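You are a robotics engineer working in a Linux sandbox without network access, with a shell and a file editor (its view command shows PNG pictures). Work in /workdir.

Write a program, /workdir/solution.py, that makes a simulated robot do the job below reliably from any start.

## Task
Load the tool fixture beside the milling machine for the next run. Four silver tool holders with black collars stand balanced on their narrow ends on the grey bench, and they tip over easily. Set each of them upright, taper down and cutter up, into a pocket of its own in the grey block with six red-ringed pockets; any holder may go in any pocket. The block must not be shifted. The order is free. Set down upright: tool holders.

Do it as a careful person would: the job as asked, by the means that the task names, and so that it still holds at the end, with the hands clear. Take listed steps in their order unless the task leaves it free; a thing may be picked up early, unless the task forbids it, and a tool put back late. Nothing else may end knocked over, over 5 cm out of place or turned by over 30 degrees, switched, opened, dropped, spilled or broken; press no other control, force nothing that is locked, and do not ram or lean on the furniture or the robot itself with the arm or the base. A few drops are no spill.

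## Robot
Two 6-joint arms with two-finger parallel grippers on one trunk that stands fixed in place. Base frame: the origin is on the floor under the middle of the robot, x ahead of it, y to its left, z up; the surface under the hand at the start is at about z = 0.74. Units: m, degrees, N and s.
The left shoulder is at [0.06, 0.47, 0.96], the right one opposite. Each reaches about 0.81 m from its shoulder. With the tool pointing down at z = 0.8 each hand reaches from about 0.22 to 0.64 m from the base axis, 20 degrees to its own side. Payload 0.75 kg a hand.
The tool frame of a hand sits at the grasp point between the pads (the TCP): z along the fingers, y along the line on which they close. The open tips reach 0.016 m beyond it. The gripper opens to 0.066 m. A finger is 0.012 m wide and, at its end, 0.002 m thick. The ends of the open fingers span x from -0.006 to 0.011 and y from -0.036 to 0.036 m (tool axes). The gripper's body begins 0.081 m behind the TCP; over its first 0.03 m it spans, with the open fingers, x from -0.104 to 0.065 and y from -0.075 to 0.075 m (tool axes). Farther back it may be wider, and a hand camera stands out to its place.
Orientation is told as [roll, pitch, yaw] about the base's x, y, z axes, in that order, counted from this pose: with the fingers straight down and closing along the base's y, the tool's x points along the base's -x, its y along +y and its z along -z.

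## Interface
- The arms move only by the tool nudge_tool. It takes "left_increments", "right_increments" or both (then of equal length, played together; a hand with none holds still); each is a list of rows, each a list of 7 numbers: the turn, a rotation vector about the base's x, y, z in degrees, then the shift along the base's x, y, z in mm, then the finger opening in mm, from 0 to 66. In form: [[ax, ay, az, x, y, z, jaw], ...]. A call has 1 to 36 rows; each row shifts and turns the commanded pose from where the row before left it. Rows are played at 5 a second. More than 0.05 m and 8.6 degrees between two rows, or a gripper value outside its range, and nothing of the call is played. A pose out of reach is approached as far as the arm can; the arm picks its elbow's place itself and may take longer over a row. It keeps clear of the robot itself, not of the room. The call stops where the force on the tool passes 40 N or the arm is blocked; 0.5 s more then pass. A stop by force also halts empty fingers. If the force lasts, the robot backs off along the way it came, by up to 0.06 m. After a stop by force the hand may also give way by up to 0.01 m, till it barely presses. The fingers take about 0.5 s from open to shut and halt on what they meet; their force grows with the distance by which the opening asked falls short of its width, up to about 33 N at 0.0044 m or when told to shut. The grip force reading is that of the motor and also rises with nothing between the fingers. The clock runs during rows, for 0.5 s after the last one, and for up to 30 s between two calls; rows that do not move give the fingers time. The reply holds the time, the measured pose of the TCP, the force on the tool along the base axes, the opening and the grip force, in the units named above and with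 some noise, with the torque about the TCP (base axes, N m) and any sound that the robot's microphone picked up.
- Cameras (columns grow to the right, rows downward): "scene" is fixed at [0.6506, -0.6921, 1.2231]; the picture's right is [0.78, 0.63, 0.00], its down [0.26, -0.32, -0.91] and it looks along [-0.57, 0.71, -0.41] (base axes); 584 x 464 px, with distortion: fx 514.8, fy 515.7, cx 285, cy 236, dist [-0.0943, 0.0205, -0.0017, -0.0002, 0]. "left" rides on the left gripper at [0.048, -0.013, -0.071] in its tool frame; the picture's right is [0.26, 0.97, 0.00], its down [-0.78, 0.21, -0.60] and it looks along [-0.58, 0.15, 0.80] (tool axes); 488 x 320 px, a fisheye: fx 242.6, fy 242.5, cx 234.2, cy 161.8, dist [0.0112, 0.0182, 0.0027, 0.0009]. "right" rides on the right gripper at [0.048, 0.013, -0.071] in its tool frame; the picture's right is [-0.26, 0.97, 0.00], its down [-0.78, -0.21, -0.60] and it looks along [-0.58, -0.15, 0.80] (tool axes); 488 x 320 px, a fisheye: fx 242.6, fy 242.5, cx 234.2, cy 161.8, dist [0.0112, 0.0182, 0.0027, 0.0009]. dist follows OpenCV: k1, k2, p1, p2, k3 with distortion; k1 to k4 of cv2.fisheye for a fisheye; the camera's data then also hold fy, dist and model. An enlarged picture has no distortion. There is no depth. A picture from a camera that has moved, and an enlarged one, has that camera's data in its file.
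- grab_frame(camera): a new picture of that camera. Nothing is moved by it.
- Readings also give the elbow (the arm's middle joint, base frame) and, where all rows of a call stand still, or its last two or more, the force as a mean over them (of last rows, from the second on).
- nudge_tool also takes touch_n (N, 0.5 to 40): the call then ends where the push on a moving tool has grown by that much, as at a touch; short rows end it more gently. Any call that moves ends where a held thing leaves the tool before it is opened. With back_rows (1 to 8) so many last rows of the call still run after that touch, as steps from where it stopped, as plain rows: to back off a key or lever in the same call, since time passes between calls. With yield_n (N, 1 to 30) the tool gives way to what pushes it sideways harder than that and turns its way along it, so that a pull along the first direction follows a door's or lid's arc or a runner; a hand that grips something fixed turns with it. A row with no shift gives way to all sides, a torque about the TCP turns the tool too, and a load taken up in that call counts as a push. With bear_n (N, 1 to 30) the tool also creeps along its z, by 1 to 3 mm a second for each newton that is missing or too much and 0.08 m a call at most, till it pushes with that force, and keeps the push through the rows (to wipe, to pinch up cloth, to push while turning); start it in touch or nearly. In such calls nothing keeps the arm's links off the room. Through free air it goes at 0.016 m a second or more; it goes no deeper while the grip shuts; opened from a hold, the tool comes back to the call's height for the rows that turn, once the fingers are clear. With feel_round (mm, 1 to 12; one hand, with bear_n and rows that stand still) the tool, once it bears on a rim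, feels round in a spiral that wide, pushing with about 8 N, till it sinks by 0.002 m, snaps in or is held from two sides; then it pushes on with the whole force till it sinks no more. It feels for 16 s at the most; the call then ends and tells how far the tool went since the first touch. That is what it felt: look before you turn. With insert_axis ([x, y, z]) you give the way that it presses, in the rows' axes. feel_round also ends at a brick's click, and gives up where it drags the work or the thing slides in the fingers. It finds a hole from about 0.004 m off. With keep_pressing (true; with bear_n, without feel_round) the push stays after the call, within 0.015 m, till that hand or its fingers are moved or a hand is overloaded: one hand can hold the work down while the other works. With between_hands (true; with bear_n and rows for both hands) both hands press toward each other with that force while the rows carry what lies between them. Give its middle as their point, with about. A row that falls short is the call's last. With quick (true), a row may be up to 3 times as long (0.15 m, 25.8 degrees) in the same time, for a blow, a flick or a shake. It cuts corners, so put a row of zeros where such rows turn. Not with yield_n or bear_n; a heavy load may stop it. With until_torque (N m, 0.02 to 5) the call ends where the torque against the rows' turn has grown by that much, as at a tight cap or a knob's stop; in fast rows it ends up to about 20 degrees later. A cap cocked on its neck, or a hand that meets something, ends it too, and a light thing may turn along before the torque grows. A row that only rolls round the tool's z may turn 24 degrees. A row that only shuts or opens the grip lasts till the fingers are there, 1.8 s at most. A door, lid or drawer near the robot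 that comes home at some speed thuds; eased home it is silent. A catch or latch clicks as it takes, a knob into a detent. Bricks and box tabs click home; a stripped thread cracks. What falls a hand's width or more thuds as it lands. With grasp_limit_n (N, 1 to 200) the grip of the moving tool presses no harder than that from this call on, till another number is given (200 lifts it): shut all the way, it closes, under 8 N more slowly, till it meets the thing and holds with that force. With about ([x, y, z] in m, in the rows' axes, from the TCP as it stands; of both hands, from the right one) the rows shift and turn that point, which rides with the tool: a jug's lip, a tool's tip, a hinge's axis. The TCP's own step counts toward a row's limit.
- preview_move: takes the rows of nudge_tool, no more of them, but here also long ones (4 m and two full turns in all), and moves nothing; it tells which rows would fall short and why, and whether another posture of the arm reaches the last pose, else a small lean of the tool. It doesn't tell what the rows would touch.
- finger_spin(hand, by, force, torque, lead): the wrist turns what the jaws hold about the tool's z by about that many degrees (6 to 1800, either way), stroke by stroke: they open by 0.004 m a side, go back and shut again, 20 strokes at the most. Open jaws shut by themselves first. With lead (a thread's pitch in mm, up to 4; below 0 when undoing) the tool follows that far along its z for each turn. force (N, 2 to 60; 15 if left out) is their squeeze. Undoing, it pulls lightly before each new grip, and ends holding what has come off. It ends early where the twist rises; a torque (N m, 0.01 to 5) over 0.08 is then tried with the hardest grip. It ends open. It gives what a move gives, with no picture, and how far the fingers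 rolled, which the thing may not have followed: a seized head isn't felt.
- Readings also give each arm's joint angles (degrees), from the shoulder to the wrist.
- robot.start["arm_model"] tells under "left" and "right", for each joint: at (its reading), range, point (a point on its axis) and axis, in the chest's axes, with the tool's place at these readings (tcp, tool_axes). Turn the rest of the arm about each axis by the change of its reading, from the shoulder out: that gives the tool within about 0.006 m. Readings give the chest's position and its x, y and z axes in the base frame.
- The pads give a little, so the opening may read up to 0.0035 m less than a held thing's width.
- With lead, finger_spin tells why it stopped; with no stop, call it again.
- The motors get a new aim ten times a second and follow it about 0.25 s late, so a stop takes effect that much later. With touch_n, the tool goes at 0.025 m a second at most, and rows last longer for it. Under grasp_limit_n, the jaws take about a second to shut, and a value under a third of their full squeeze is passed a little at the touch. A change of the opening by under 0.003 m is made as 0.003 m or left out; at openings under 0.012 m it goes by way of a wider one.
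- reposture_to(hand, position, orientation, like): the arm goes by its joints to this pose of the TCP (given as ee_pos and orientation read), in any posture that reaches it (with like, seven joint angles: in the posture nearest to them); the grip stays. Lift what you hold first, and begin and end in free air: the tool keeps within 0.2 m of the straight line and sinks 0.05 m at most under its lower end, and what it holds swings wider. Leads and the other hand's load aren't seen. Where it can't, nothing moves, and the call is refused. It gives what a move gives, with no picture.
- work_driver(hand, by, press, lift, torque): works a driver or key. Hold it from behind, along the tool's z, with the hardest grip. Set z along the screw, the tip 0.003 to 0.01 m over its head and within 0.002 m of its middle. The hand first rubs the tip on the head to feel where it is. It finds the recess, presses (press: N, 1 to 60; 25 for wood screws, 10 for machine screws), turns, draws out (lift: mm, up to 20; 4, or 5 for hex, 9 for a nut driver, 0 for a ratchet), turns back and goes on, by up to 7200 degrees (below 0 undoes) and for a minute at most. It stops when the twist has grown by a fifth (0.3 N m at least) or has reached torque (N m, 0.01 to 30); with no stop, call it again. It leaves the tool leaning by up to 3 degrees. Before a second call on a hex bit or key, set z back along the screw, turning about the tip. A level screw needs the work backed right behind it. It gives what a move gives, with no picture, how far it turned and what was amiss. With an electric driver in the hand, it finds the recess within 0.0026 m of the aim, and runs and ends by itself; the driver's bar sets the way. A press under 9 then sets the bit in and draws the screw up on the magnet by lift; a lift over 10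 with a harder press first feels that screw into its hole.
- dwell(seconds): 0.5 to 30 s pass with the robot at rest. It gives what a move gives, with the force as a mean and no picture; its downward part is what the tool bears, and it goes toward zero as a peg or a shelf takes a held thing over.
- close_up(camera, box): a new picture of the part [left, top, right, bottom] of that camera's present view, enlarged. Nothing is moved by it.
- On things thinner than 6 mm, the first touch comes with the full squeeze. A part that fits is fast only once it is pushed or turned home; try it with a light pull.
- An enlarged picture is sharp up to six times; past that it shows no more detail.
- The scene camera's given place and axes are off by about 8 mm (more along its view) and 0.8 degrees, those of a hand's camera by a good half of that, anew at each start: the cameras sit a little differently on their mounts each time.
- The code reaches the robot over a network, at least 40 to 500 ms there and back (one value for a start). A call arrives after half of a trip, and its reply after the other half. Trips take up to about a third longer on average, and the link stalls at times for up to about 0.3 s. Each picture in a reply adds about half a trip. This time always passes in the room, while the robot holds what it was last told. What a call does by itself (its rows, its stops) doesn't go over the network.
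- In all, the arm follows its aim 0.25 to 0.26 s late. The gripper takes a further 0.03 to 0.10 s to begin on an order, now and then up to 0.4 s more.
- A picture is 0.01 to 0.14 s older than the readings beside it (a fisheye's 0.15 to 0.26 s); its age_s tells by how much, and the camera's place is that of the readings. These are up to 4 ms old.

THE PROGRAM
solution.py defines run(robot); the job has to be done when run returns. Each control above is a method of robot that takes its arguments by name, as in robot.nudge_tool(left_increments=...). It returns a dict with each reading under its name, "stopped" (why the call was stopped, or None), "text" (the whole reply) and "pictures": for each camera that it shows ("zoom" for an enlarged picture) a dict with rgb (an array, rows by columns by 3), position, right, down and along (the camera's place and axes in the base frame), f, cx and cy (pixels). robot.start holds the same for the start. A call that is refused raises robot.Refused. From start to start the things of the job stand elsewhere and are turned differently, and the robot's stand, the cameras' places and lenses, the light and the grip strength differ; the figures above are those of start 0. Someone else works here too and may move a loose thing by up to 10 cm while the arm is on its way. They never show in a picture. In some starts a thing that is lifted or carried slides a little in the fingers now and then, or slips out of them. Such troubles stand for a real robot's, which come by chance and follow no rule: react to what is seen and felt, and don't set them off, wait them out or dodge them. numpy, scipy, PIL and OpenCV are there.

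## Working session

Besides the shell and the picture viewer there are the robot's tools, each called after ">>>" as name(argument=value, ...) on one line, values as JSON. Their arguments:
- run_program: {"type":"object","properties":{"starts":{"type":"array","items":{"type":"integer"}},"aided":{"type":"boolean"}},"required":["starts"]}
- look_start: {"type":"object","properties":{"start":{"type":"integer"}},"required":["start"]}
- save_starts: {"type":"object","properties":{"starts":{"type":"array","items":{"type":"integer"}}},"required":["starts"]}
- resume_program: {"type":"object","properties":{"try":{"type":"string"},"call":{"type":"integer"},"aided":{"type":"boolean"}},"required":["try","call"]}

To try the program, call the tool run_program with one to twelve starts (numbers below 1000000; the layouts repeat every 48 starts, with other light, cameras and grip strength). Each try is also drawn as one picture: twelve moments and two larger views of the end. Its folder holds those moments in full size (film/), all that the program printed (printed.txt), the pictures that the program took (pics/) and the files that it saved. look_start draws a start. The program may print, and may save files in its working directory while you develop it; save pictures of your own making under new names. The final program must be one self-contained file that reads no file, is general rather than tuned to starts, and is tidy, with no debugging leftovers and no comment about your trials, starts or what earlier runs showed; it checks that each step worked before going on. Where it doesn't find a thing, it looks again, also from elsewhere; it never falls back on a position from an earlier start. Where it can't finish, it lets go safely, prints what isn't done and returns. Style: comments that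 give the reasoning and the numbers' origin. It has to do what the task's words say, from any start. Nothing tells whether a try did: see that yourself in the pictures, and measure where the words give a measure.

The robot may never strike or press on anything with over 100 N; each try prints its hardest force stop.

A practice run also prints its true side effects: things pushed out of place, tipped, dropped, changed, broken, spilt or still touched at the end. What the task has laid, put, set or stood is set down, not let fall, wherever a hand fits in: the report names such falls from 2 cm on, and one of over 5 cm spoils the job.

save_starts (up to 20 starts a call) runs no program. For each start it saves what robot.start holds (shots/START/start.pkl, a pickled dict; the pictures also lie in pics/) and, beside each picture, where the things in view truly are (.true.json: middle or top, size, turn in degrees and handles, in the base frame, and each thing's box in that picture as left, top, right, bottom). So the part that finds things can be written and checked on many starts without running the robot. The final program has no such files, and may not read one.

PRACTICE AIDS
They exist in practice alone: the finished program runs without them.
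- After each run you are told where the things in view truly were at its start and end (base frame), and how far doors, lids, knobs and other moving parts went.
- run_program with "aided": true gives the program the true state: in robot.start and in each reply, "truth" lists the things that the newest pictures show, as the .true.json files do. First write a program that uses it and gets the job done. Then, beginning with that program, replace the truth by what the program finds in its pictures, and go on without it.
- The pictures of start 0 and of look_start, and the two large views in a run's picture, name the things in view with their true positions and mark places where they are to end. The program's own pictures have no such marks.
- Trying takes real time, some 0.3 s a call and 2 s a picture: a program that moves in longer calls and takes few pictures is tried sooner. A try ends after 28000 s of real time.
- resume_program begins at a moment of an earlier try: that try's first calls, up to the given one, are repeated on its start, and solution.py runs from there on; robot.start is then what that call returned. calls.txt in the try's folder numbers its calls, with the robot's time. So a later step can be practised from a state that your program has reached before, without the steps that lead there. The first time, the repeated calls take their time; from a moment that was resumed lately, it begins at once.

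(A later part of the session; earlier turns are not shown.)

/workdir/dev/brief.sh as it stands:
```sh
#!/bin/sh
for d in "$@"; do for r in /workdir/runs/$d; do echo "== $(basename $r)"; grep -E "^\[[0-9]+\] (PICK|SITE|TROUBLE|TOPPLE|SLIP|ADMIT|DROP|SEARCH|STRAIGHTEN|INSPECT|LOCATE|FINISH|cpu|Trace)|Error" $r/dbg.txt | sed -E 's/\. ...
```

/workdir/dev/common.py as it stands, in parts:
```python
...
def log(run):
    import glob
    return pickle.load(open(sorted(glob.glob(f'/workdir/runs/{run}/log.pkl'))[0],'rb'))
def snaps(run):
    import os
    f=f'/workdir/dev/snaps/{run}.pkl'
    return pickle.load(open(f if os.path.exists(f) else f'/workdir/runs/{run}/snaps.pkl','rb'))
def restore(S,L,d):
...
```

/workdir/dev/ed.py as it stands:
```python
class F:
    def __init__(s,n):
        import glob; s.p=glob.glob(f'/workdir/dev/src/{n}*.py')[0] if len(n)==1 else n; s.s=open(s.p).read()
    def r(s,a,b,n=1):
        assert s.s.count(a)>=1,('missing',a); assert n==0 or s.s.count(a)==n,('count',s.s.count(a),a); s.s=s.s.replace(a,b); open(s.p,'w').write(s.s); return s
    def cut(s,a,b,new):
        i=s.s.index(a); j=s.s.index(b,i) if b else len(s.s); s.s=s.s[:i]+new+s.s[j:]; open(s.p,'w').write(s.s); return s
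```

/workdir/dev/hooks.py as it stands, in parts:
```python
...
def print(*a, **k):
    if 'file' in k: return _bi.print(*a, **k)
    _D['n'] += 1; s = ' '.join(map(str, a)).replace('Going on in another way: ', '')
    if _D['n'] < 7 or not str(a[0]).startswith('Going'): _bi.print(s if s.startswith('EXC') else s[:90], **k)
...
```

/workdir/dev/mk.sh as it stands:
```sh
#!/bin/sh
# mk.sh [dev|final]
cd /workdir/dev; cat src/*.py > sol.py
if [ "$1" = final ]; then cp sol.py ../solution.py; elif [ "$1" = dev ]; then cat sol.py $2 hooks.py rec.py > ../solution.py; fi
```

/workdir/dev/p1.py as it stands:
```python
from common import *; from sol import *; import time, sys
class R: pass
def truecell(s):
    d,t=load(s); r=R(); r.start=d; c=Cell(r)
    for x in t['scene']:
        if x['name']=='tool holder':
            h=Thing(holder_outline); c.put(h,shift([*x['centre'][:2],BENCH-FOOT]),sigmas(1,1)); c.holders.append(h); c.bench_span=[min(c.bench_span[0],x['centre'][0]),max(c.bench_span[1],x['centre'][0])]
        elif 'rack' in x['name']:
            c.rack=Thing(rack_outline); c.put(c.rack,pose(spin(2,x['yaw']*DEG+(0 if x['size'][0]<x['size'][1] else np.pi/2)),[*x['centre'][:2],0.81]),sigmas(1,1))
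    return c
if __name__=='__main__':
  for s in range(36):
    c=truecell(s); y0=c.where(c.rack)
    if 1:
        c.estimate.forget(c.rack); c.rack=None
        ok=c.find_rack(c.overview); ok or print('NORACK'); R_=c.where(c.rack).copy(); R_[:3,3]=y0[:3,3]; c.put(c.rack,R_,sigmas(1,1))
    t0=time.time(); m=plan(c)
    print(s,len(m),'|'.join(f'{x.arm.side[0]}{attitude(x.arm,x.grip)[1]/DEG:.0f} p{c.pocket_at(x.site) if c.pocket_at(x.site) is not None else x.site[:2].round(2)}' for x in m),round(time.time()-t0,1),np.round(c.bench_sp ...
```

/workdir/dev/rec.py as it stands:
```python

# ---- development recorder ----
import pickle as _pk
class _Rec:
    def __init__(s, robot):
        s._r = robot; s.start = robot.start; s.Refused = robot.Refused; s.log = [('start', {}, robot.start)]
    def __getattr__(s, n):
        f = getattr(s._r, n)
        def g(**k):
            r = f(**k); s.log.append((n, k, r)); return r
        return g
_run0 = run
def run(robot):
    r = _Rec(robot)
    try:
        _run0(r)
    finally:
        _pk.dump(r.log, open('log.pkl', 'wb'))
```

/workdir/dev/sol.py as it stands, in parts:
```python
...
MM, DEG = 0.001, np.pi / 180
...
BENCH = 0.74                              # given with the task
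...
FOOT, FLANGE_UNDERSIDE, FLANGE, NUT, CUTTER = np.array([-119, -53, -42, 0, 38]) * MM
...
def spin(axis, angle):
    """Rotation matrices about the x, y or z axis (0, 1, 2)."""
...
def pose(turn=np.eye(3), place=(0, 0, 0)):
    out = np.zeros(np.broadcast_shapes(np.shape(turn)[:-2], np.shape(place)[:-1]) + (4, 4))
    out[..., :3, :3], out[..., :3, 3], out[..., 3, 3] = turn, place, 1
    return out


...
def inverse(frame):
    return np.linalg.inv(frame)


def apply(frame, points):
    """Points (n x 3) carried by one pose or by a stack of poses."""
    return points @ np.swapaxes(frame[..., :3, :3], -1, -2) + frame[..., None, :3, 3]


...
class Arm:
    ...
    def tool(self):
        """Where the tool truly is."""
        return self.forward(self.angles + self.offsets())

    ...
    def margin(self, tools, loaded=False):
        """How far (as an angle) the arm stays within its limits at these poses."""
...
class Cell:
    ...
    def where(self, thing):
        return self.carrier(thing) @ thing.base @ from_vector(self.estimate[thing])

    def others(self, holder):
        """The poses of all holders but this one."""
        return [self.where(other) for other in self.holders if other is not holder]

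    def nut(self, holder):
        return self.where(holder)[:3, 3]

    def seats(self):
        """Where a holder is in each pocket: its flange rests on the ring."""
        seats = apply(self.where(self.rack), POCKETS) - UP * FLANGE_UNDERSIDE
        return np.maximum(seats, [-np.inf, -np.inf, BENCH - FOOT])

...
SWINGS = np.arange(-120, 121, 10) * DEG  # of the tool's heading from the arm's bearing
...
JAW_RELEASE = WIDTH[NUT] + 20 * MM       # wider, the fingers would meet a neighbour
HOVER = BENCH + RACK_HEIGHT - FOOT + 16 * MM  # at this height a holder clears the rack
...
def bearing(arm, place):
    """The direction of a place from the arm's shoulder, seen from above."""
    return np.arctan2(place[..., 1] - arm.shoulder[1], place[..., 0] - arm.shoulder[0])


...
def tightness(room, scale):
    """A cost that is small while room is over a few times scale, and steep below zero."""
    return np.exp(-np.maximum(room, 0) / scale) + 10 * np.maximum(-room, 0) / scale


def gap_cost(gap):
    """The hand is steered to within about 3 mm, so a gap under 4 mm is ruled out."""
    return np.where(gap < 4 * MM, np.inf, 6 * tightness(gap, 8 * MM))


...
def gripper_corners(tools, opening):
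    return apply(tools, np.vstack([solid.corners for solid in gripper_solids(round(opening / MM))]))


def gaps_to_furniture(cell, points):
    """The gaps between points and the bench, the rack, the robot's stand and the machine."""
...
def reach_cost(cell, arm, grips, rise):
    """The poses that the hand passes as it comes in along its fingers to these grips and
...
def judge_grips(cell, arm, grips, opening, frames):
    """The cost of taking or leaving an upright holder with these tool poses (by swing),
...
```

View /workdir/dev/a.png

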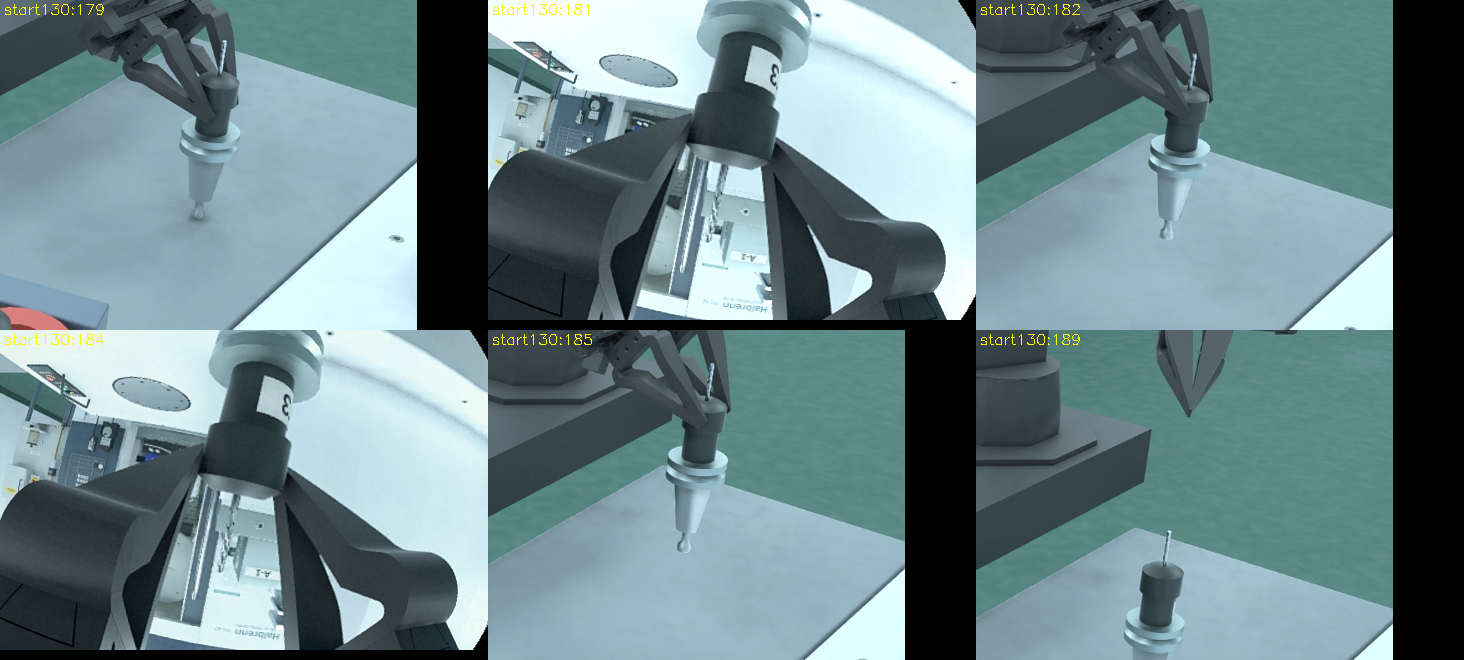

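```bash
cd /workdir/dev; export OMP_NUM_THREADS=1 OPENBLAS_NUM_THREADS=1; cat > t8.py <<'E'
from common import *; import sol as S; from sol import *
np.set_printoptions(precision=1,suppress=True,linewidth=200)
run='023_start130'; L=log(run); N=snaps(run)
for call in (145,182,210):
    c,p,h=restore(S,L,[d for d in N if d['call']==call][-1]); h=[x for x in c.holders if x.arm][0]; arm=h.arm
    place=c.seats()[1]; grips=pose(spin(2,bearing(arm,place)+SWINGS),place)@inverse(c.where(h))@arm.tool()
    tools,cost=reach_cost(c,arm,grips,HOVER+FOOT-BENCH); k=slice(7,17)
    print(call,'margin',(arm.margin(tools[:3],True).min(0)/DEG)[k],'\n gaps',(judge_grips(c,arm,grips,JAW_RELEASE,c.others(h))[1].min(0)/MM)[k],'\n furn',(gaps_to_furniture(c,gripper_corners(tools,JAW_RELEASE)).min((0,-1))/MM)[k])
E
python t8.py; grep -c OTHER ../runs/02[23]*/dbg.txt | grep -v ':0'
```

```text
145 margin [-9.  -5.4 -2.4 -0.3 -2.6 -7.7 -0.7 -0.7 -3.  -6.1] 
 gaps [ 16.8  14.6  15.8  10.1   1.   -6.5 -10.6 -16.  -22.1 -21.3] 
 furn [29.5 29.5 29.5 29.5 29.5 29.5 29.5 29.5 29.5 29.5]
182 margin [-9.5 -5.7 -2.6 -0.2 -0.8 -7.8 -2.2 -0.  -2.3 -5.3] 
 gaps [ 16.   19.2  20.4  19.5  12.9   3.1  -6.3 -14.5 -21.7 -20. ] 
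 furn [45.6 45.6 45.6 45.6 45.6 45.6 45.6 45.6 45.6 45.6]
210 margin [-8.6 -4.8 -1.7  0.7 -2.6 -9.1 -2.   0.4 -2.  -5.2] 
 gaps [ 18.6  15.7  16.9  12.7   3.   -5.2 -10.  -15.4 -22.6 -22.6] 
 furn [29.6 29.6 29.6 29.6 29.6 29.6 29.6 29.6 29.6 29.6]
../runs/022_start60/dbg.txt:1
../runs/022_start74/dbg.txt:1
../runs/023_start115/dbg.txt:1
../runs/023_start130/dbg.txt:2
../runs/023_start76/dbg.txt:1
../runs/023_start78/dbg.txt:1
```

```bash
cd /workdir/dev; export OMP_NUM_THREADS=1 OPENBLAS_NUM_THREADS=1; cat > e8.py <<'E'
from ed import F
F('e').cut('''        """Whether under half of the nut''','''
    def room_under''','''        """Whether a holder has slid so far that the fingertips no longer reach past its nut."""
        tip = apply(inverse(self.where(holder)) @ holder.arm.tool(), np.array([[8, 0, 16]]) * MM)
        return tip[0, 2] > -8 * MM
''')
F('f').r('''    cost = (np.where(margin < 0, np.inf, 2 * tightness(margin, 6 * DEG))
''','''    least = (-1.5 if arm.load else 0.5) * DEG  # a holder never sits in the hand just as planned
    cost = (np.where(margin < least, np.inf, 2 * tightness(margin, 6 * DEG))
''').r('''                costs += gap_cost(gaps.min(0, initial=1)) + 3 * (place is not wanted)
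''','''                # The balls are 2 mm too large, which is given up rather than a planned place.
                costs += gap_cost(gaps.min(0, initial=1) + 2 * MM) + 3 * (place is not wanted)
''')
E
python e8.py; ./mk.sh dev; python p1.py | cut -c1-80 | awk '$2!=4 || /[lr](52|60|66)/'
```

```text
8 5 l34 p5|r12 p3|r12 p1|l44 p2|l34 p5 2.5 [0.28 0.48] rack
12 5 r12 p3|r24 p0|r12 p5|l12 p[0.34 0.01]|r24 p2 2.8 [0.23 0.44] rack
13 5 r12 p3|r24 p0|l34 p2|r12 p5|l34 p2 2.8 [0.3  0.47] rack
15 5 l34 p2|r12 p4|r12 p0|l52 p5|l34 p2 2.8 [0.24 0.46] rack
17 5 l34 p2|r12 p4|r12 p3|r34 p0|l34 p2 2.7 [0.31 0.43] rack
19 4 r12 p4|r24 p3|r12 p0|l60 p2 2.5 [0.28 0.47] rack
20 5 r12 p3|r12 p5|r24 p2|l12 p[0.37 0.01]|r24 p0 2.3 [0.26 0.43] rack
23 5 l44 p5|r12 p3|r12 p2|r34 p0|l44 p5 2.3 [0.31 0.5 ] rack
24 5 r12 p5|r24 p3|r24 p0|l12 p[0.34 0.01]|r12 p2 2.4 [0.27 0.43] rack
28 5 r12 p4|r24 p3|l44 p2|r12 p0|l44 p2 2.4 [0.3  0.47] rack
29 6 r24 p2|l24 p[0.4  0.01]|r24 p5|l24 p[0.4  0.01]|r24 p1|r12 p3 2.3 [0.34 0.5
32 5 r24 p3|r44 p4|r12 p2|l12 p[0.37 0.01]|r24 p0 2.5 [0.32 0.49] rack
34 5 r34 p2|r12 p4|l12 p[0.34 0.01]|r24 p3|l44 p0 2.4 [0.23 0.45] rack
```

>>> run_program(starts=[130,116,120,124,125,128,108,119,104,109,113,154], aided=true)

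```text
start 130: the program ran to its end; ended at 420 s after 233 calls; force stops 0; side effects: none; picture: runs/024_start130/film.png
truly, at the start (base frame, m): tool holder middle [0.451, 0.04, 0.821], turned -174.0 degrees; tool holder rack middle [0.385, -0.15, 0.775], turned -73.0 degrees; tool holder middle [0.396, -0.352, 0.821], turned -147.0 degrees; tool holder middle [0.361, 0.128, 0.821], turned 118.0 degrees; tool holder middle [0.232, 0.176, 0.821], turned 172.0 degrees
truly, at the end (base frame, m): tool holder middle [0.442, -0.096, 0.825], turned 158.0 degrees; tool holder rack middle [0.385, -0.15, 0.775], turned -73.0 degrees; tool holder middle [0.395, -0.183, 0.825], turned -119.0 degrees; tool holder middle [0.308, -0.137, 0.825], turned 144.0 degrees; tool holder middle [0.328, -0.203, 0.825], turned 82.0 degrees; vice jaw middle [0.404, -0.73, 0.806], slid to 0.0 (shut 0.0, open 0.008); vice screw middle [0.427, -0.73, 0.789], turned to -0.0 degrees (shut 0.0, open -720.0); fixture pallet middle [0.37, -0.73, 0.774], turned -90.0 degrees
truly, parts that move: vice screw turns from 0 (shut) to -720 (open) degrees: -0 at the start, -0 to -0 on the way, -0 at the end; vice jaw slides from 0 (shut) to 8 (open) mm: 0 at the start, 0 to 0 on the way, 0 at the end; rack clear button slides from 0 (shut) to 3 (open) mm: -0 at the start, -0 to -0 on the way, -0 at the end
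the right arm was stopped: stopped in row 13 (right hand): the held thing left the tool; t
All holders sit upright in their pockets.

start 116: the program ran to its end; ended at 346 s after 207 calls; force stops 0; side effects: none; picture: runs/024_start116/film.png
truly, at the start (base frame, m): tool holder middle [0.333, -0.006, 0.821], turned -1.0 degrees; tool holder rack middle [0.352, -0.279, 0.775], turned 65.0 degrees; tool holder middle [0.413, -0.471, 0.821], turned 30.0 degrees; tool holder middle [0.262, 0.107, 0.821], turned 79.0 degrees; tool holder middle [0.39, 0.194, 0.821], turned -169.0 degrees; aluminium blank middle [0.6, -0.553, 0.758], turned -90.0 degrees
truly, at the end (base frame, m): tool holder middle [0.304, -0.217, 0.825], turned -25.0 degrees; tool holder rack middle [0.352, -0.279, 0.775], turned 65.0 degrees; tool holder middle [0.43, -0.277, 0.825], turned 98.0 degrees; tool holder middle [0.4, -0.34, 0.825], turned 70.0 degrees; tool holder middle [0.274, -0.28, 0.825], turned -161.0 degrees; fixture pallet middle [0.644, 0.489, 1.309], turned -90.0 degrees; aluminium blank middle [0.644, 0.489, 1.351], turned -90.0 degrees
truly, parts that move: vice screw turns from 0 (shut) to -720 (open) degrees: -0 at the start, -0 to -0 on the way, -0 at the end; rack clear button slides from 0 (shut) to 3 (open) mm: -0 at the start, -0 to -0 on the way, -0 at the end
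All holders sit upright in their pockets.

start 120: the program ran to its end; ended at 331 s after 205 calls; force stops 0; side effects: none; picture: runs/024_start120/film.png
truly, at the start (base frame, m): tool holder middle [0.37, 0.034, 0.821], turned -90.0 degrees; tool holder rack middle [0.39, -0.274, 0.775], turned -143.0 degrees; tool holder middle [0.431, -0.497, 0.821], turned -46.0 degrees; tool holder middle [0.269, 0.091, 0.821], turned -58.0 degrees; tool holder middle [0.413, 0.255, 0.821], turned -57.0 degrees
truly, at the end (base frame, m): tool holder middle [0.461, -0.308, 0.825], turned -164.0 degrees; tool holder rack middle [0.39, -0.274, 0.775], turned -143.0 degrees; tool holder middle [0.375, -0.197, 0.825], turned 3.0 degrees; tool holder middle [0.405, -0.351, 0.825], turned -64.0 degrees; tool holder middle [0.32, -0.24, 0.825], turned -82.0 degrees
truly, parts that move: vice screw turns from 0 (shut) to -720 (open) degrees: -0 at the start, -0 to -0 on the way, -0 at the end; rack clear button slides from 0 (shut) to 3 (open) mm: -0 at the start, -0 to -0 on the way, -0 at the end; vice jaw slides from 0 (shut) to 8 (open) mm: 0 at the start, 0 to 0 on the way, 0 at the end
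All holders sit upright in their pockets.

start 124: the program ran to its end; ended at 342 s after 206 calls; force stops 0; side effects: none; picture: runs/024_start124/film.png
truly, at the start (base frame, m): tool holder middle [0.473, 0.076, 0.821], turned -108.0 degrees; tool holder rack middle [0.442, -0.158, 0.775], turned -169.0 degrees; tool holder middle [0.457, -0.395, 0.821], turned 164.0 degrees; tool holder middle [0.299, 0.048, 0.821], turned 121.0 degrees; tool holder middle [0.404, 0.152, 0.821], turned -167.0 degrees
truly, at the end (base frame, m): tool holder middle [0.394, -0.096, 0.825], turned -162.0 degrees; tool holder rack middle [0.442, -0.158, 0.775], turned -169.0 degrees; tool holder middle [0.476, -0.152, 0.825], turned -169.0 degrees; tool holder middle [0.49, -0.22, 0.825], turned 118.0 degrees; tool holder middle [0.421, -0.233, 0.825], turned -129.0 degrees
truly, parts that move: vice jaw slides from 0 (shut) to 8 (open) mm: 0 at the start, 0 to 0 on the way, 0 at the end; vice screw turns from 0 (shut) to -720 (open) degrees: -0 at the start, -0 to -0 on the way, -0 at the end; rack clear button slides from 0 (shut) to 3 (open) mm: -0 at the start, -0 to -0 on the way, -0 at the end
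All holders sit upright in their pockets.

start 125: the program ran to its end; ended at 438 s after 244 calls; force stops 0; side effects: none; picture: runs/024_start125/film.png
truly, at the start (base frame, m): tool holder middle [0.522, 0.202, 0.821], turned -164.0 degrees; tool holder rack middle [0.456, -0.242, 0.775], turned 98.0 degrees; tool holder middle [0.445, -0.441, 0.821], turned -69.0 degrees; tool holder middle [0.336, 0.053, 0.821], turned 98.0 degrees; tool holder middle [0.339, 0.216, 0.821], turned 113.0 degrees
truly, at the end (base frame, m): tool holder middle [0.452, -0.207, 0.825], turned 142.0 degrees; tool holder rack middle [0.456, -0.242, 0.775], turned 98.0 degrees; tool holder middle [0.392, -0.286, 0.825], turned -38.0 degrees; tool holder middle [0.521, -0.198, 0.825], turned 55.0 degrees; tool holder middle [0.53, -0.267, 0.825], turned 149.0 degrees; vice jaw middle [0.454, -0.73, 0.806], slid to 0.0 (shut 0.0, open 0.008)
truly, parts that move: vice jaw slides from 0 (shut) to 8 (open) mm: 0 at the start, 0 to 0 on the way, 0 at the end; vice screw turns from 0 (shut) to -720 (open) degrees: -0 at the start, -0 to -0 on the way, -0 at the end; rack clear button slides from 0 (shut) to 3 (open) mm: -0 at the start, -0 to -0 on the way, -0 at the end; rack count button slides from 0 (shut) to 3 (open) mm: -0 at the start, -0 to -0 on the way, -0 at the end
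All holders sit upright in their pockets.

start 128: the program ran to its end; ended at 359 s after 216 calls; force stops 0; side effects: none; picture: runs/024_start128/film.png
truly, at the start (base frame, m): tool holder middle [0.489, 0.018, 0.821], turned 4.0 degrees; tool holder rack middle [0.396, -0.205, 0.775], turned -122.0 degrees; tool holder middle [0.424, -0.438, 0.821], turned -151.0 degrees; tool holder middle [0.323, 0.076, 0.821], turned -46.0 degrees; tool holder middle [0.472, 0.3, 0.821], turned -127.0 degrees
truly, at the end (base frame, m): tool holder middle [0.415, -0.175, 0.825], turned -44.0 degrees; tool holder rack middle [0.396, -0.205, 0.775], turned -122.0 degrees; tool holder middle [0.318, -0.198, 0.825], turned -121.0 degrees; tool holder middle [0.474, -0.212, 0.825], turned -58.0 degrees; tool holder middle [0.437, -0.271, 0.825], turned -141.0 degrees; vice jaw middle [0.454, -0.73, 0.806], slid to 0.0 (shut 0.0, open 0.008)
truly, parts that move: vice jaw slides from 0 (shut) to 8 (open) mm: 0 at the start, 0 to 0 on the way, 0 at the end; vice screw turns from 0 (shut) to -720 (open) degrees: -0 at the start, -0 to -0 on the way, -0 at the end; rack clear button slides from 0 (shut) to 3 (open) mm: -0 at the start, -0 to -0 on the way, -0 at the end
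the left arm has no clear way.
All holders sit upright in their pockets.

start 108: the program ran to its end; ended at 348 s after 198 calls; force stops 0; side effects: none; picture: runs/024_start108/film.png
truly, at the start (base frame, m): tool holder middle [0.437, 0.086, 0.821], turned 100.0 degrees; tool holder rack middle [0.381, -0.265, 0.775], turned 77.0 degrees; tool holder middle [0.422, -0.446, 0.821], turned -178.0 degrees; tool holder middle [0.233, -0.056, 0.821], turned -32.0 degrees; tool holder middle [0.254, 0.11, 0.821], turned 78.0 degrees; aluminium blank middle [0.6, -0.553, 0.758], turned -91.0 degrees
truly, at the end (base frame, m): tool holder middle [0.305, -0.284, 0.825], turned 104.0 degrees; tool holder rack middle [0.381, -0.265, 0.775], turned 77.0 degrees; tool holder middle [0.457, -0.246, 0.825], turned -172.0 degrees; tool holder middle [0.32, -0.216, 0.825], turned -15.0 degrees; tool holder middle [0.442, -0.315, 0.825], turned 69.0 degrees
truly, parts that move: vice screw turns from 0 (shut) to -720 (open) degrees: -0 at the start, -0 to -0 on the way, -0 at the end; rack clear button slides from 0 (shut) to 3 (open) mm: -0 at the start, -0 to -0 on the way, -0 at the end; rack count button slides from 0 (shut) to 3 (open) mm: -0 at the start, -0 to -0 on the way, -0 at the end
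All holders sit upright in their pockets.

start 119: the program ran to its end; ended at 386 s after 210 calls; force stops 0; side effects: none; picture: runs/024_start119/film.png
truly, at the start (base frame, m): tool holder middle [0.499, 0.169, 0.821], turned -82.0 degrees; tool holder rack middle [0.394, -0.174, 0.775], turned -103.0 degrees; tool holder middle [0.385, -0.363, 0.821], turned 66.0 degrees; tool holder middle [0.413, 0.049, 0.821], turned 175.0 degrees; tool holder middle [0.353, 0.23, 0.821], turned -32.0 degrees
truly, at the end (base frame, m): tool holder middle [0.334, -0.124, 0.825], turned -154.0 degrees; tool holder rack middle [0.394, -0.174, 0.775], turned -103.0 degrees; tool holder middle [0.318, -0.192, 0.825], turned 96.0 degrees; tool holder middle [0.454, -0.224, 0.825], turned -168.0 degrees; tool holder middle [0.47, -0.155, 0.825], turned -32.0 degrees; vice jaw middle [0.454, -0.73, 0.806], slid to 0.0 (shut 0.0, open 0.008)
truly, parts that move: vice jaw slides from 0 (shut) to 8 (open) mm: 0 at the start, 0 to 0 on the way, 0 at the end; vice screw turns from 0 (shut) to -720 (open) degrees: -0 at the start, -0 to -0 on the way, -0 at the end; rack clear button slides from 0 (shut) to 3 (open) mm: -0 at the start, -0 to -0 on the way, -0 at the end
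All holders sit upright in their pockets.

start 104: the program ran to its end; ended at 353 s after 198 calls; force stops 0; side effects: none; picture: runs/024_start104/film.png
truly, at the start (base frame, m): tool holder middle [0.446, 0.106, 0.821], turned -87.0 degrees; tool holder rack middle [0.368, -0.155, 0.775], turned 45.0 degrees; tool holder middle [0.394, -0.363, 0.821], turned 136.0 degrees; tool holder middle [0.278, 0.208, 0.821], turned 143.0 degrees; tool holder middle [0.477, 0.267, 0.821], turned -89.0 degrees; aluminium blank middle [0.6, -0.453, 0.758], turned -91.0 degrees
truly, at the end (base frame, m): tool holder middle [0.294, -0.13, 0.825], turned -153.0 degrees; tool holder rack middle [0.368, -0.155, 0.775], turned 45.0 degrees; tool holder middle [0.392, -0.229, 0.825], turned -155.0 degrees; tool holder middle [0.442, -0.18, 0.825], turned 163.0 degrees; tool holder middle [0.344, -0.081, 0.825], turned 174.0 degrees; vice jaw middle [0.404, -0.68, 0.806], slid to 0.0 (shut 0.0, open 0.008); vice screw middle [0.427, -0.68, 0.789], turned to -0.0 degrees (shut 0.0, open -720.0); fixture pallet middle [0.37, -0.68, 0.774], turned -90.0 degrees
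truly, parts that move: vice jaw slides from 0 (shut) to 8 (open) mm: 0 at the start, 0 to 0 on the way, 0 at the end; vice screw turns from 0 (shut) to -720 (open) degrees: -0 at the start, -0 to -0 on the way, -0 at the end; rack clear button slides from 0 (shut) to 3 (open) mm: -0 at the start, -0 to -0 on the way, -0 at the end
All holders sit upright in their pockets.

start 109: the program ran to its end; ended at 384 s after 211 calls; force stops 0; side effects: none; picture: runs/024_start109/film.png
truly, at the start (base frame, m): tool holder middle [0.467, 0.104, 0.821], turned 130.0 degrees; tool holder rack middle [0.366, -0.16, 0.775], turned -29.0 degrees; tool holder middle [0.37, -0.402, 0.821], turned 158.0 degrees; tool holder middle [0.386, 0.047, 0.821], turned 178.0 degrees; tool holder middle [0.312, 0.187, 0.821], turned 45.0 degrees
truly, at the end (base frame, m): tool holder middle [0.37, -0.082, 0.825], turned 81.0 degrees; tool holder rack middle [0.366, -0.16, 0.775], turned -29.0 degrees; tool holder middle [0.362, -0.238, 0.825], turned -177.0 degrees; tool holder middle [0.301, -0.204, 0.825], turned 119.0 degrees; tool holder middle [0.431, -0.116, 0.825], turned 64.0 degrees; vice jaw middle [0.454, -0.78, 0.806], slid to 0.0 (shut 0.0, open 0.008); fixture pallet middle [0.42, -0.78, 0.774], turned -90.0 degrees; vice screw middle [0.477, -0.78, 0.789], turned to -0.0 degrees (shut 0.0, open -720.0)
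truly, parts that move: vice screw turns from 0 (shut) to -720 (open) degrees: -0 at the start, -0 to -0 on the way, -0 at the end; vice jaw slides from 0 (shut) to 8 (open) mm: 0 at the start, 0 to 0 on the way, 0 at the end
All holders sit upright in their pockets.

start 113: the program ran to its end; ended at 374 s after 199 calls; force stops 0; side effects: none; picture: runs/024_start113/film.png
truly, at the start (base frame, m): tool holder middle [0.432, 0.094, 0.821], turned -173.0 degrees; tool holder rack middle [0.383, -0.149, 0.775], turned -8.0 degrees; tool holder middle [0.41, -0.342, 0.821], turned 38.0 degrees; tool holder middle [0.307, 0.094, 0.821], turned -78.0 degrees; tool holder middle [0.378, 0.233, 0.821], turned 144.0 degrees
truly, at the end (base frame, m): tool holder middle [0.358, -0.076, 0.825], turned 141.0 degrees; tool holder rack middle [0.383, -0.149, 0.775], turned -8.0 degrees; tool holder middle [0.408, -0.223, 0.825], turned 94.0 degrees; tool holder middle [0.34, -0.214, 0.825], turned -132.0 degrees; tool holder middle [0.418, -0.153, 0.825], turned 144.0 degrees; vice jaw middle [0.454, -0.73, 0.806], slid to 0.0 (shut 0.0, open 0.008)
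truly, parts that move: vice jaw slides from 0 (shut) to 8 (open) mm: 0 at the start, 0 to 0 on the way, 0 at the end; vice screw turns from 0 (shut) to -720 (open) degrees: -0 at the start, -0 to -0 on the way, -0 at the end
All holders sit upright in their pockets.

start 154: the program ran to its end; ended at 302 s after 170 calls; force stops 0; side effects: none; picture: runs/024_start154/film.png
truly, at the start (base frame, m): tool holder middle [0.447, 0.21, 0.821], turned -138.0 degrees; tool holder rack middle [0.386, -0.106, 0.775], turned -73.0 degrees; tool holder middle [0.347, -0.3, 0.821], turned -53.0 degrees; tool holder middle [0.245, 0.177, 0.821], turned 54.0 degrees; tool holder middle [0.321, 0.096, 0.821], turned 161.0 degrees
truly, at the end (base frame, m): tool holder middle [0.309, -0.093, 0.825], turned 180.0 degrees; tool holder rack middle [0.386, -0.106, 0.775], turned -73.0 degrees; tool holder middle [0.33, -0.16, 0.825], turned -44.0 degrees; tool holder middle [0.376, -0.073, 0.825], turned 91.0 degrees; tool holder middle [0.464, -0.119, 0.825], turned 166.0 degrees; vice jaw middle [0.404, -0.73, 0.806], slid to 0.0 (shut 0.0, open 0.008); vice screw middle [0.428, -0.73, 0.789], turned to -0.0 degrees (shut 0.0, open -720.0); fixture pallet middle [0.37, -0.73, 0.774], turned -90.0 degrees
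truly, parts that move: vice screw turns from 0 (shut) to -720 (open) degrees: -0 at the start, -0 to -0 on the way, -0 at the end; rack clear button slides from 0 (shut) to 3 (open) mm: -0 at the start, -0 to -0 on the way, -0 at the end; vice jaw slides from 0 (shut) to 8 (open) mm: 0 at the start, 0 to 0 on the way, 0 at the end
All holders sit upright in their pockets.
```

```bash
cd /workdir/dev; awk 'length>100' src/*.py; cat mk.sh; wc -l src/*.py; ./brief.sh 024_start128 | head -60
```

```text
#!/bin/sh
# mk.sh [dev|final]
cd /workdir/dev; cat src/*.py > sol.py
if [ "$1" = final ]; then cp sol.py ../solution.py; elif [ "$1" = dev ]; then cat sol.py $2 hooks.py rec.py > ../solution.py; fi
  149 src/a_base.py
  262 src/b_vision.py
   58 src/c_filter.py
  206 src/d_arm.py
  375 src/e_world.py
  372 src/f_plan.py
  333 src/g_job.py
 1755 total
== 024_start128
[23] PICK h2 right [0 24 0] open 66 at [326 75 859 ] lean 0;[38] SITE (array([478 , -214.7, 863]), 3, 51) wanted
[59] PICK h0 right [0 44 0] open 66 at [494 17 859 ] lean 0;[77] SITE (array([419.2, -176.8, 863 ]), 4, -1) wanted
[100] PICK h3 left [-30 24 0 ] open 66 at [476 299 859] lean 0;[116] SITE (array([370., 10., 859]), None, -66) wanted
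[139] PICK h1 right [0 12 0] open 66 at [429 -438 858] lean 0;[154] SITE (array([322.4, -198.6, 863]), 2, 36) wanted
[173] PICK h3 right [0 24 0] open 66 at [370 8 858] lean 0;[193] SITE (array([441.8, -271.7, 863 ]), 0, 57) wanted;[213] INSPECT;[215] FINISH;[216] cpu 50 clock 358.7;
```

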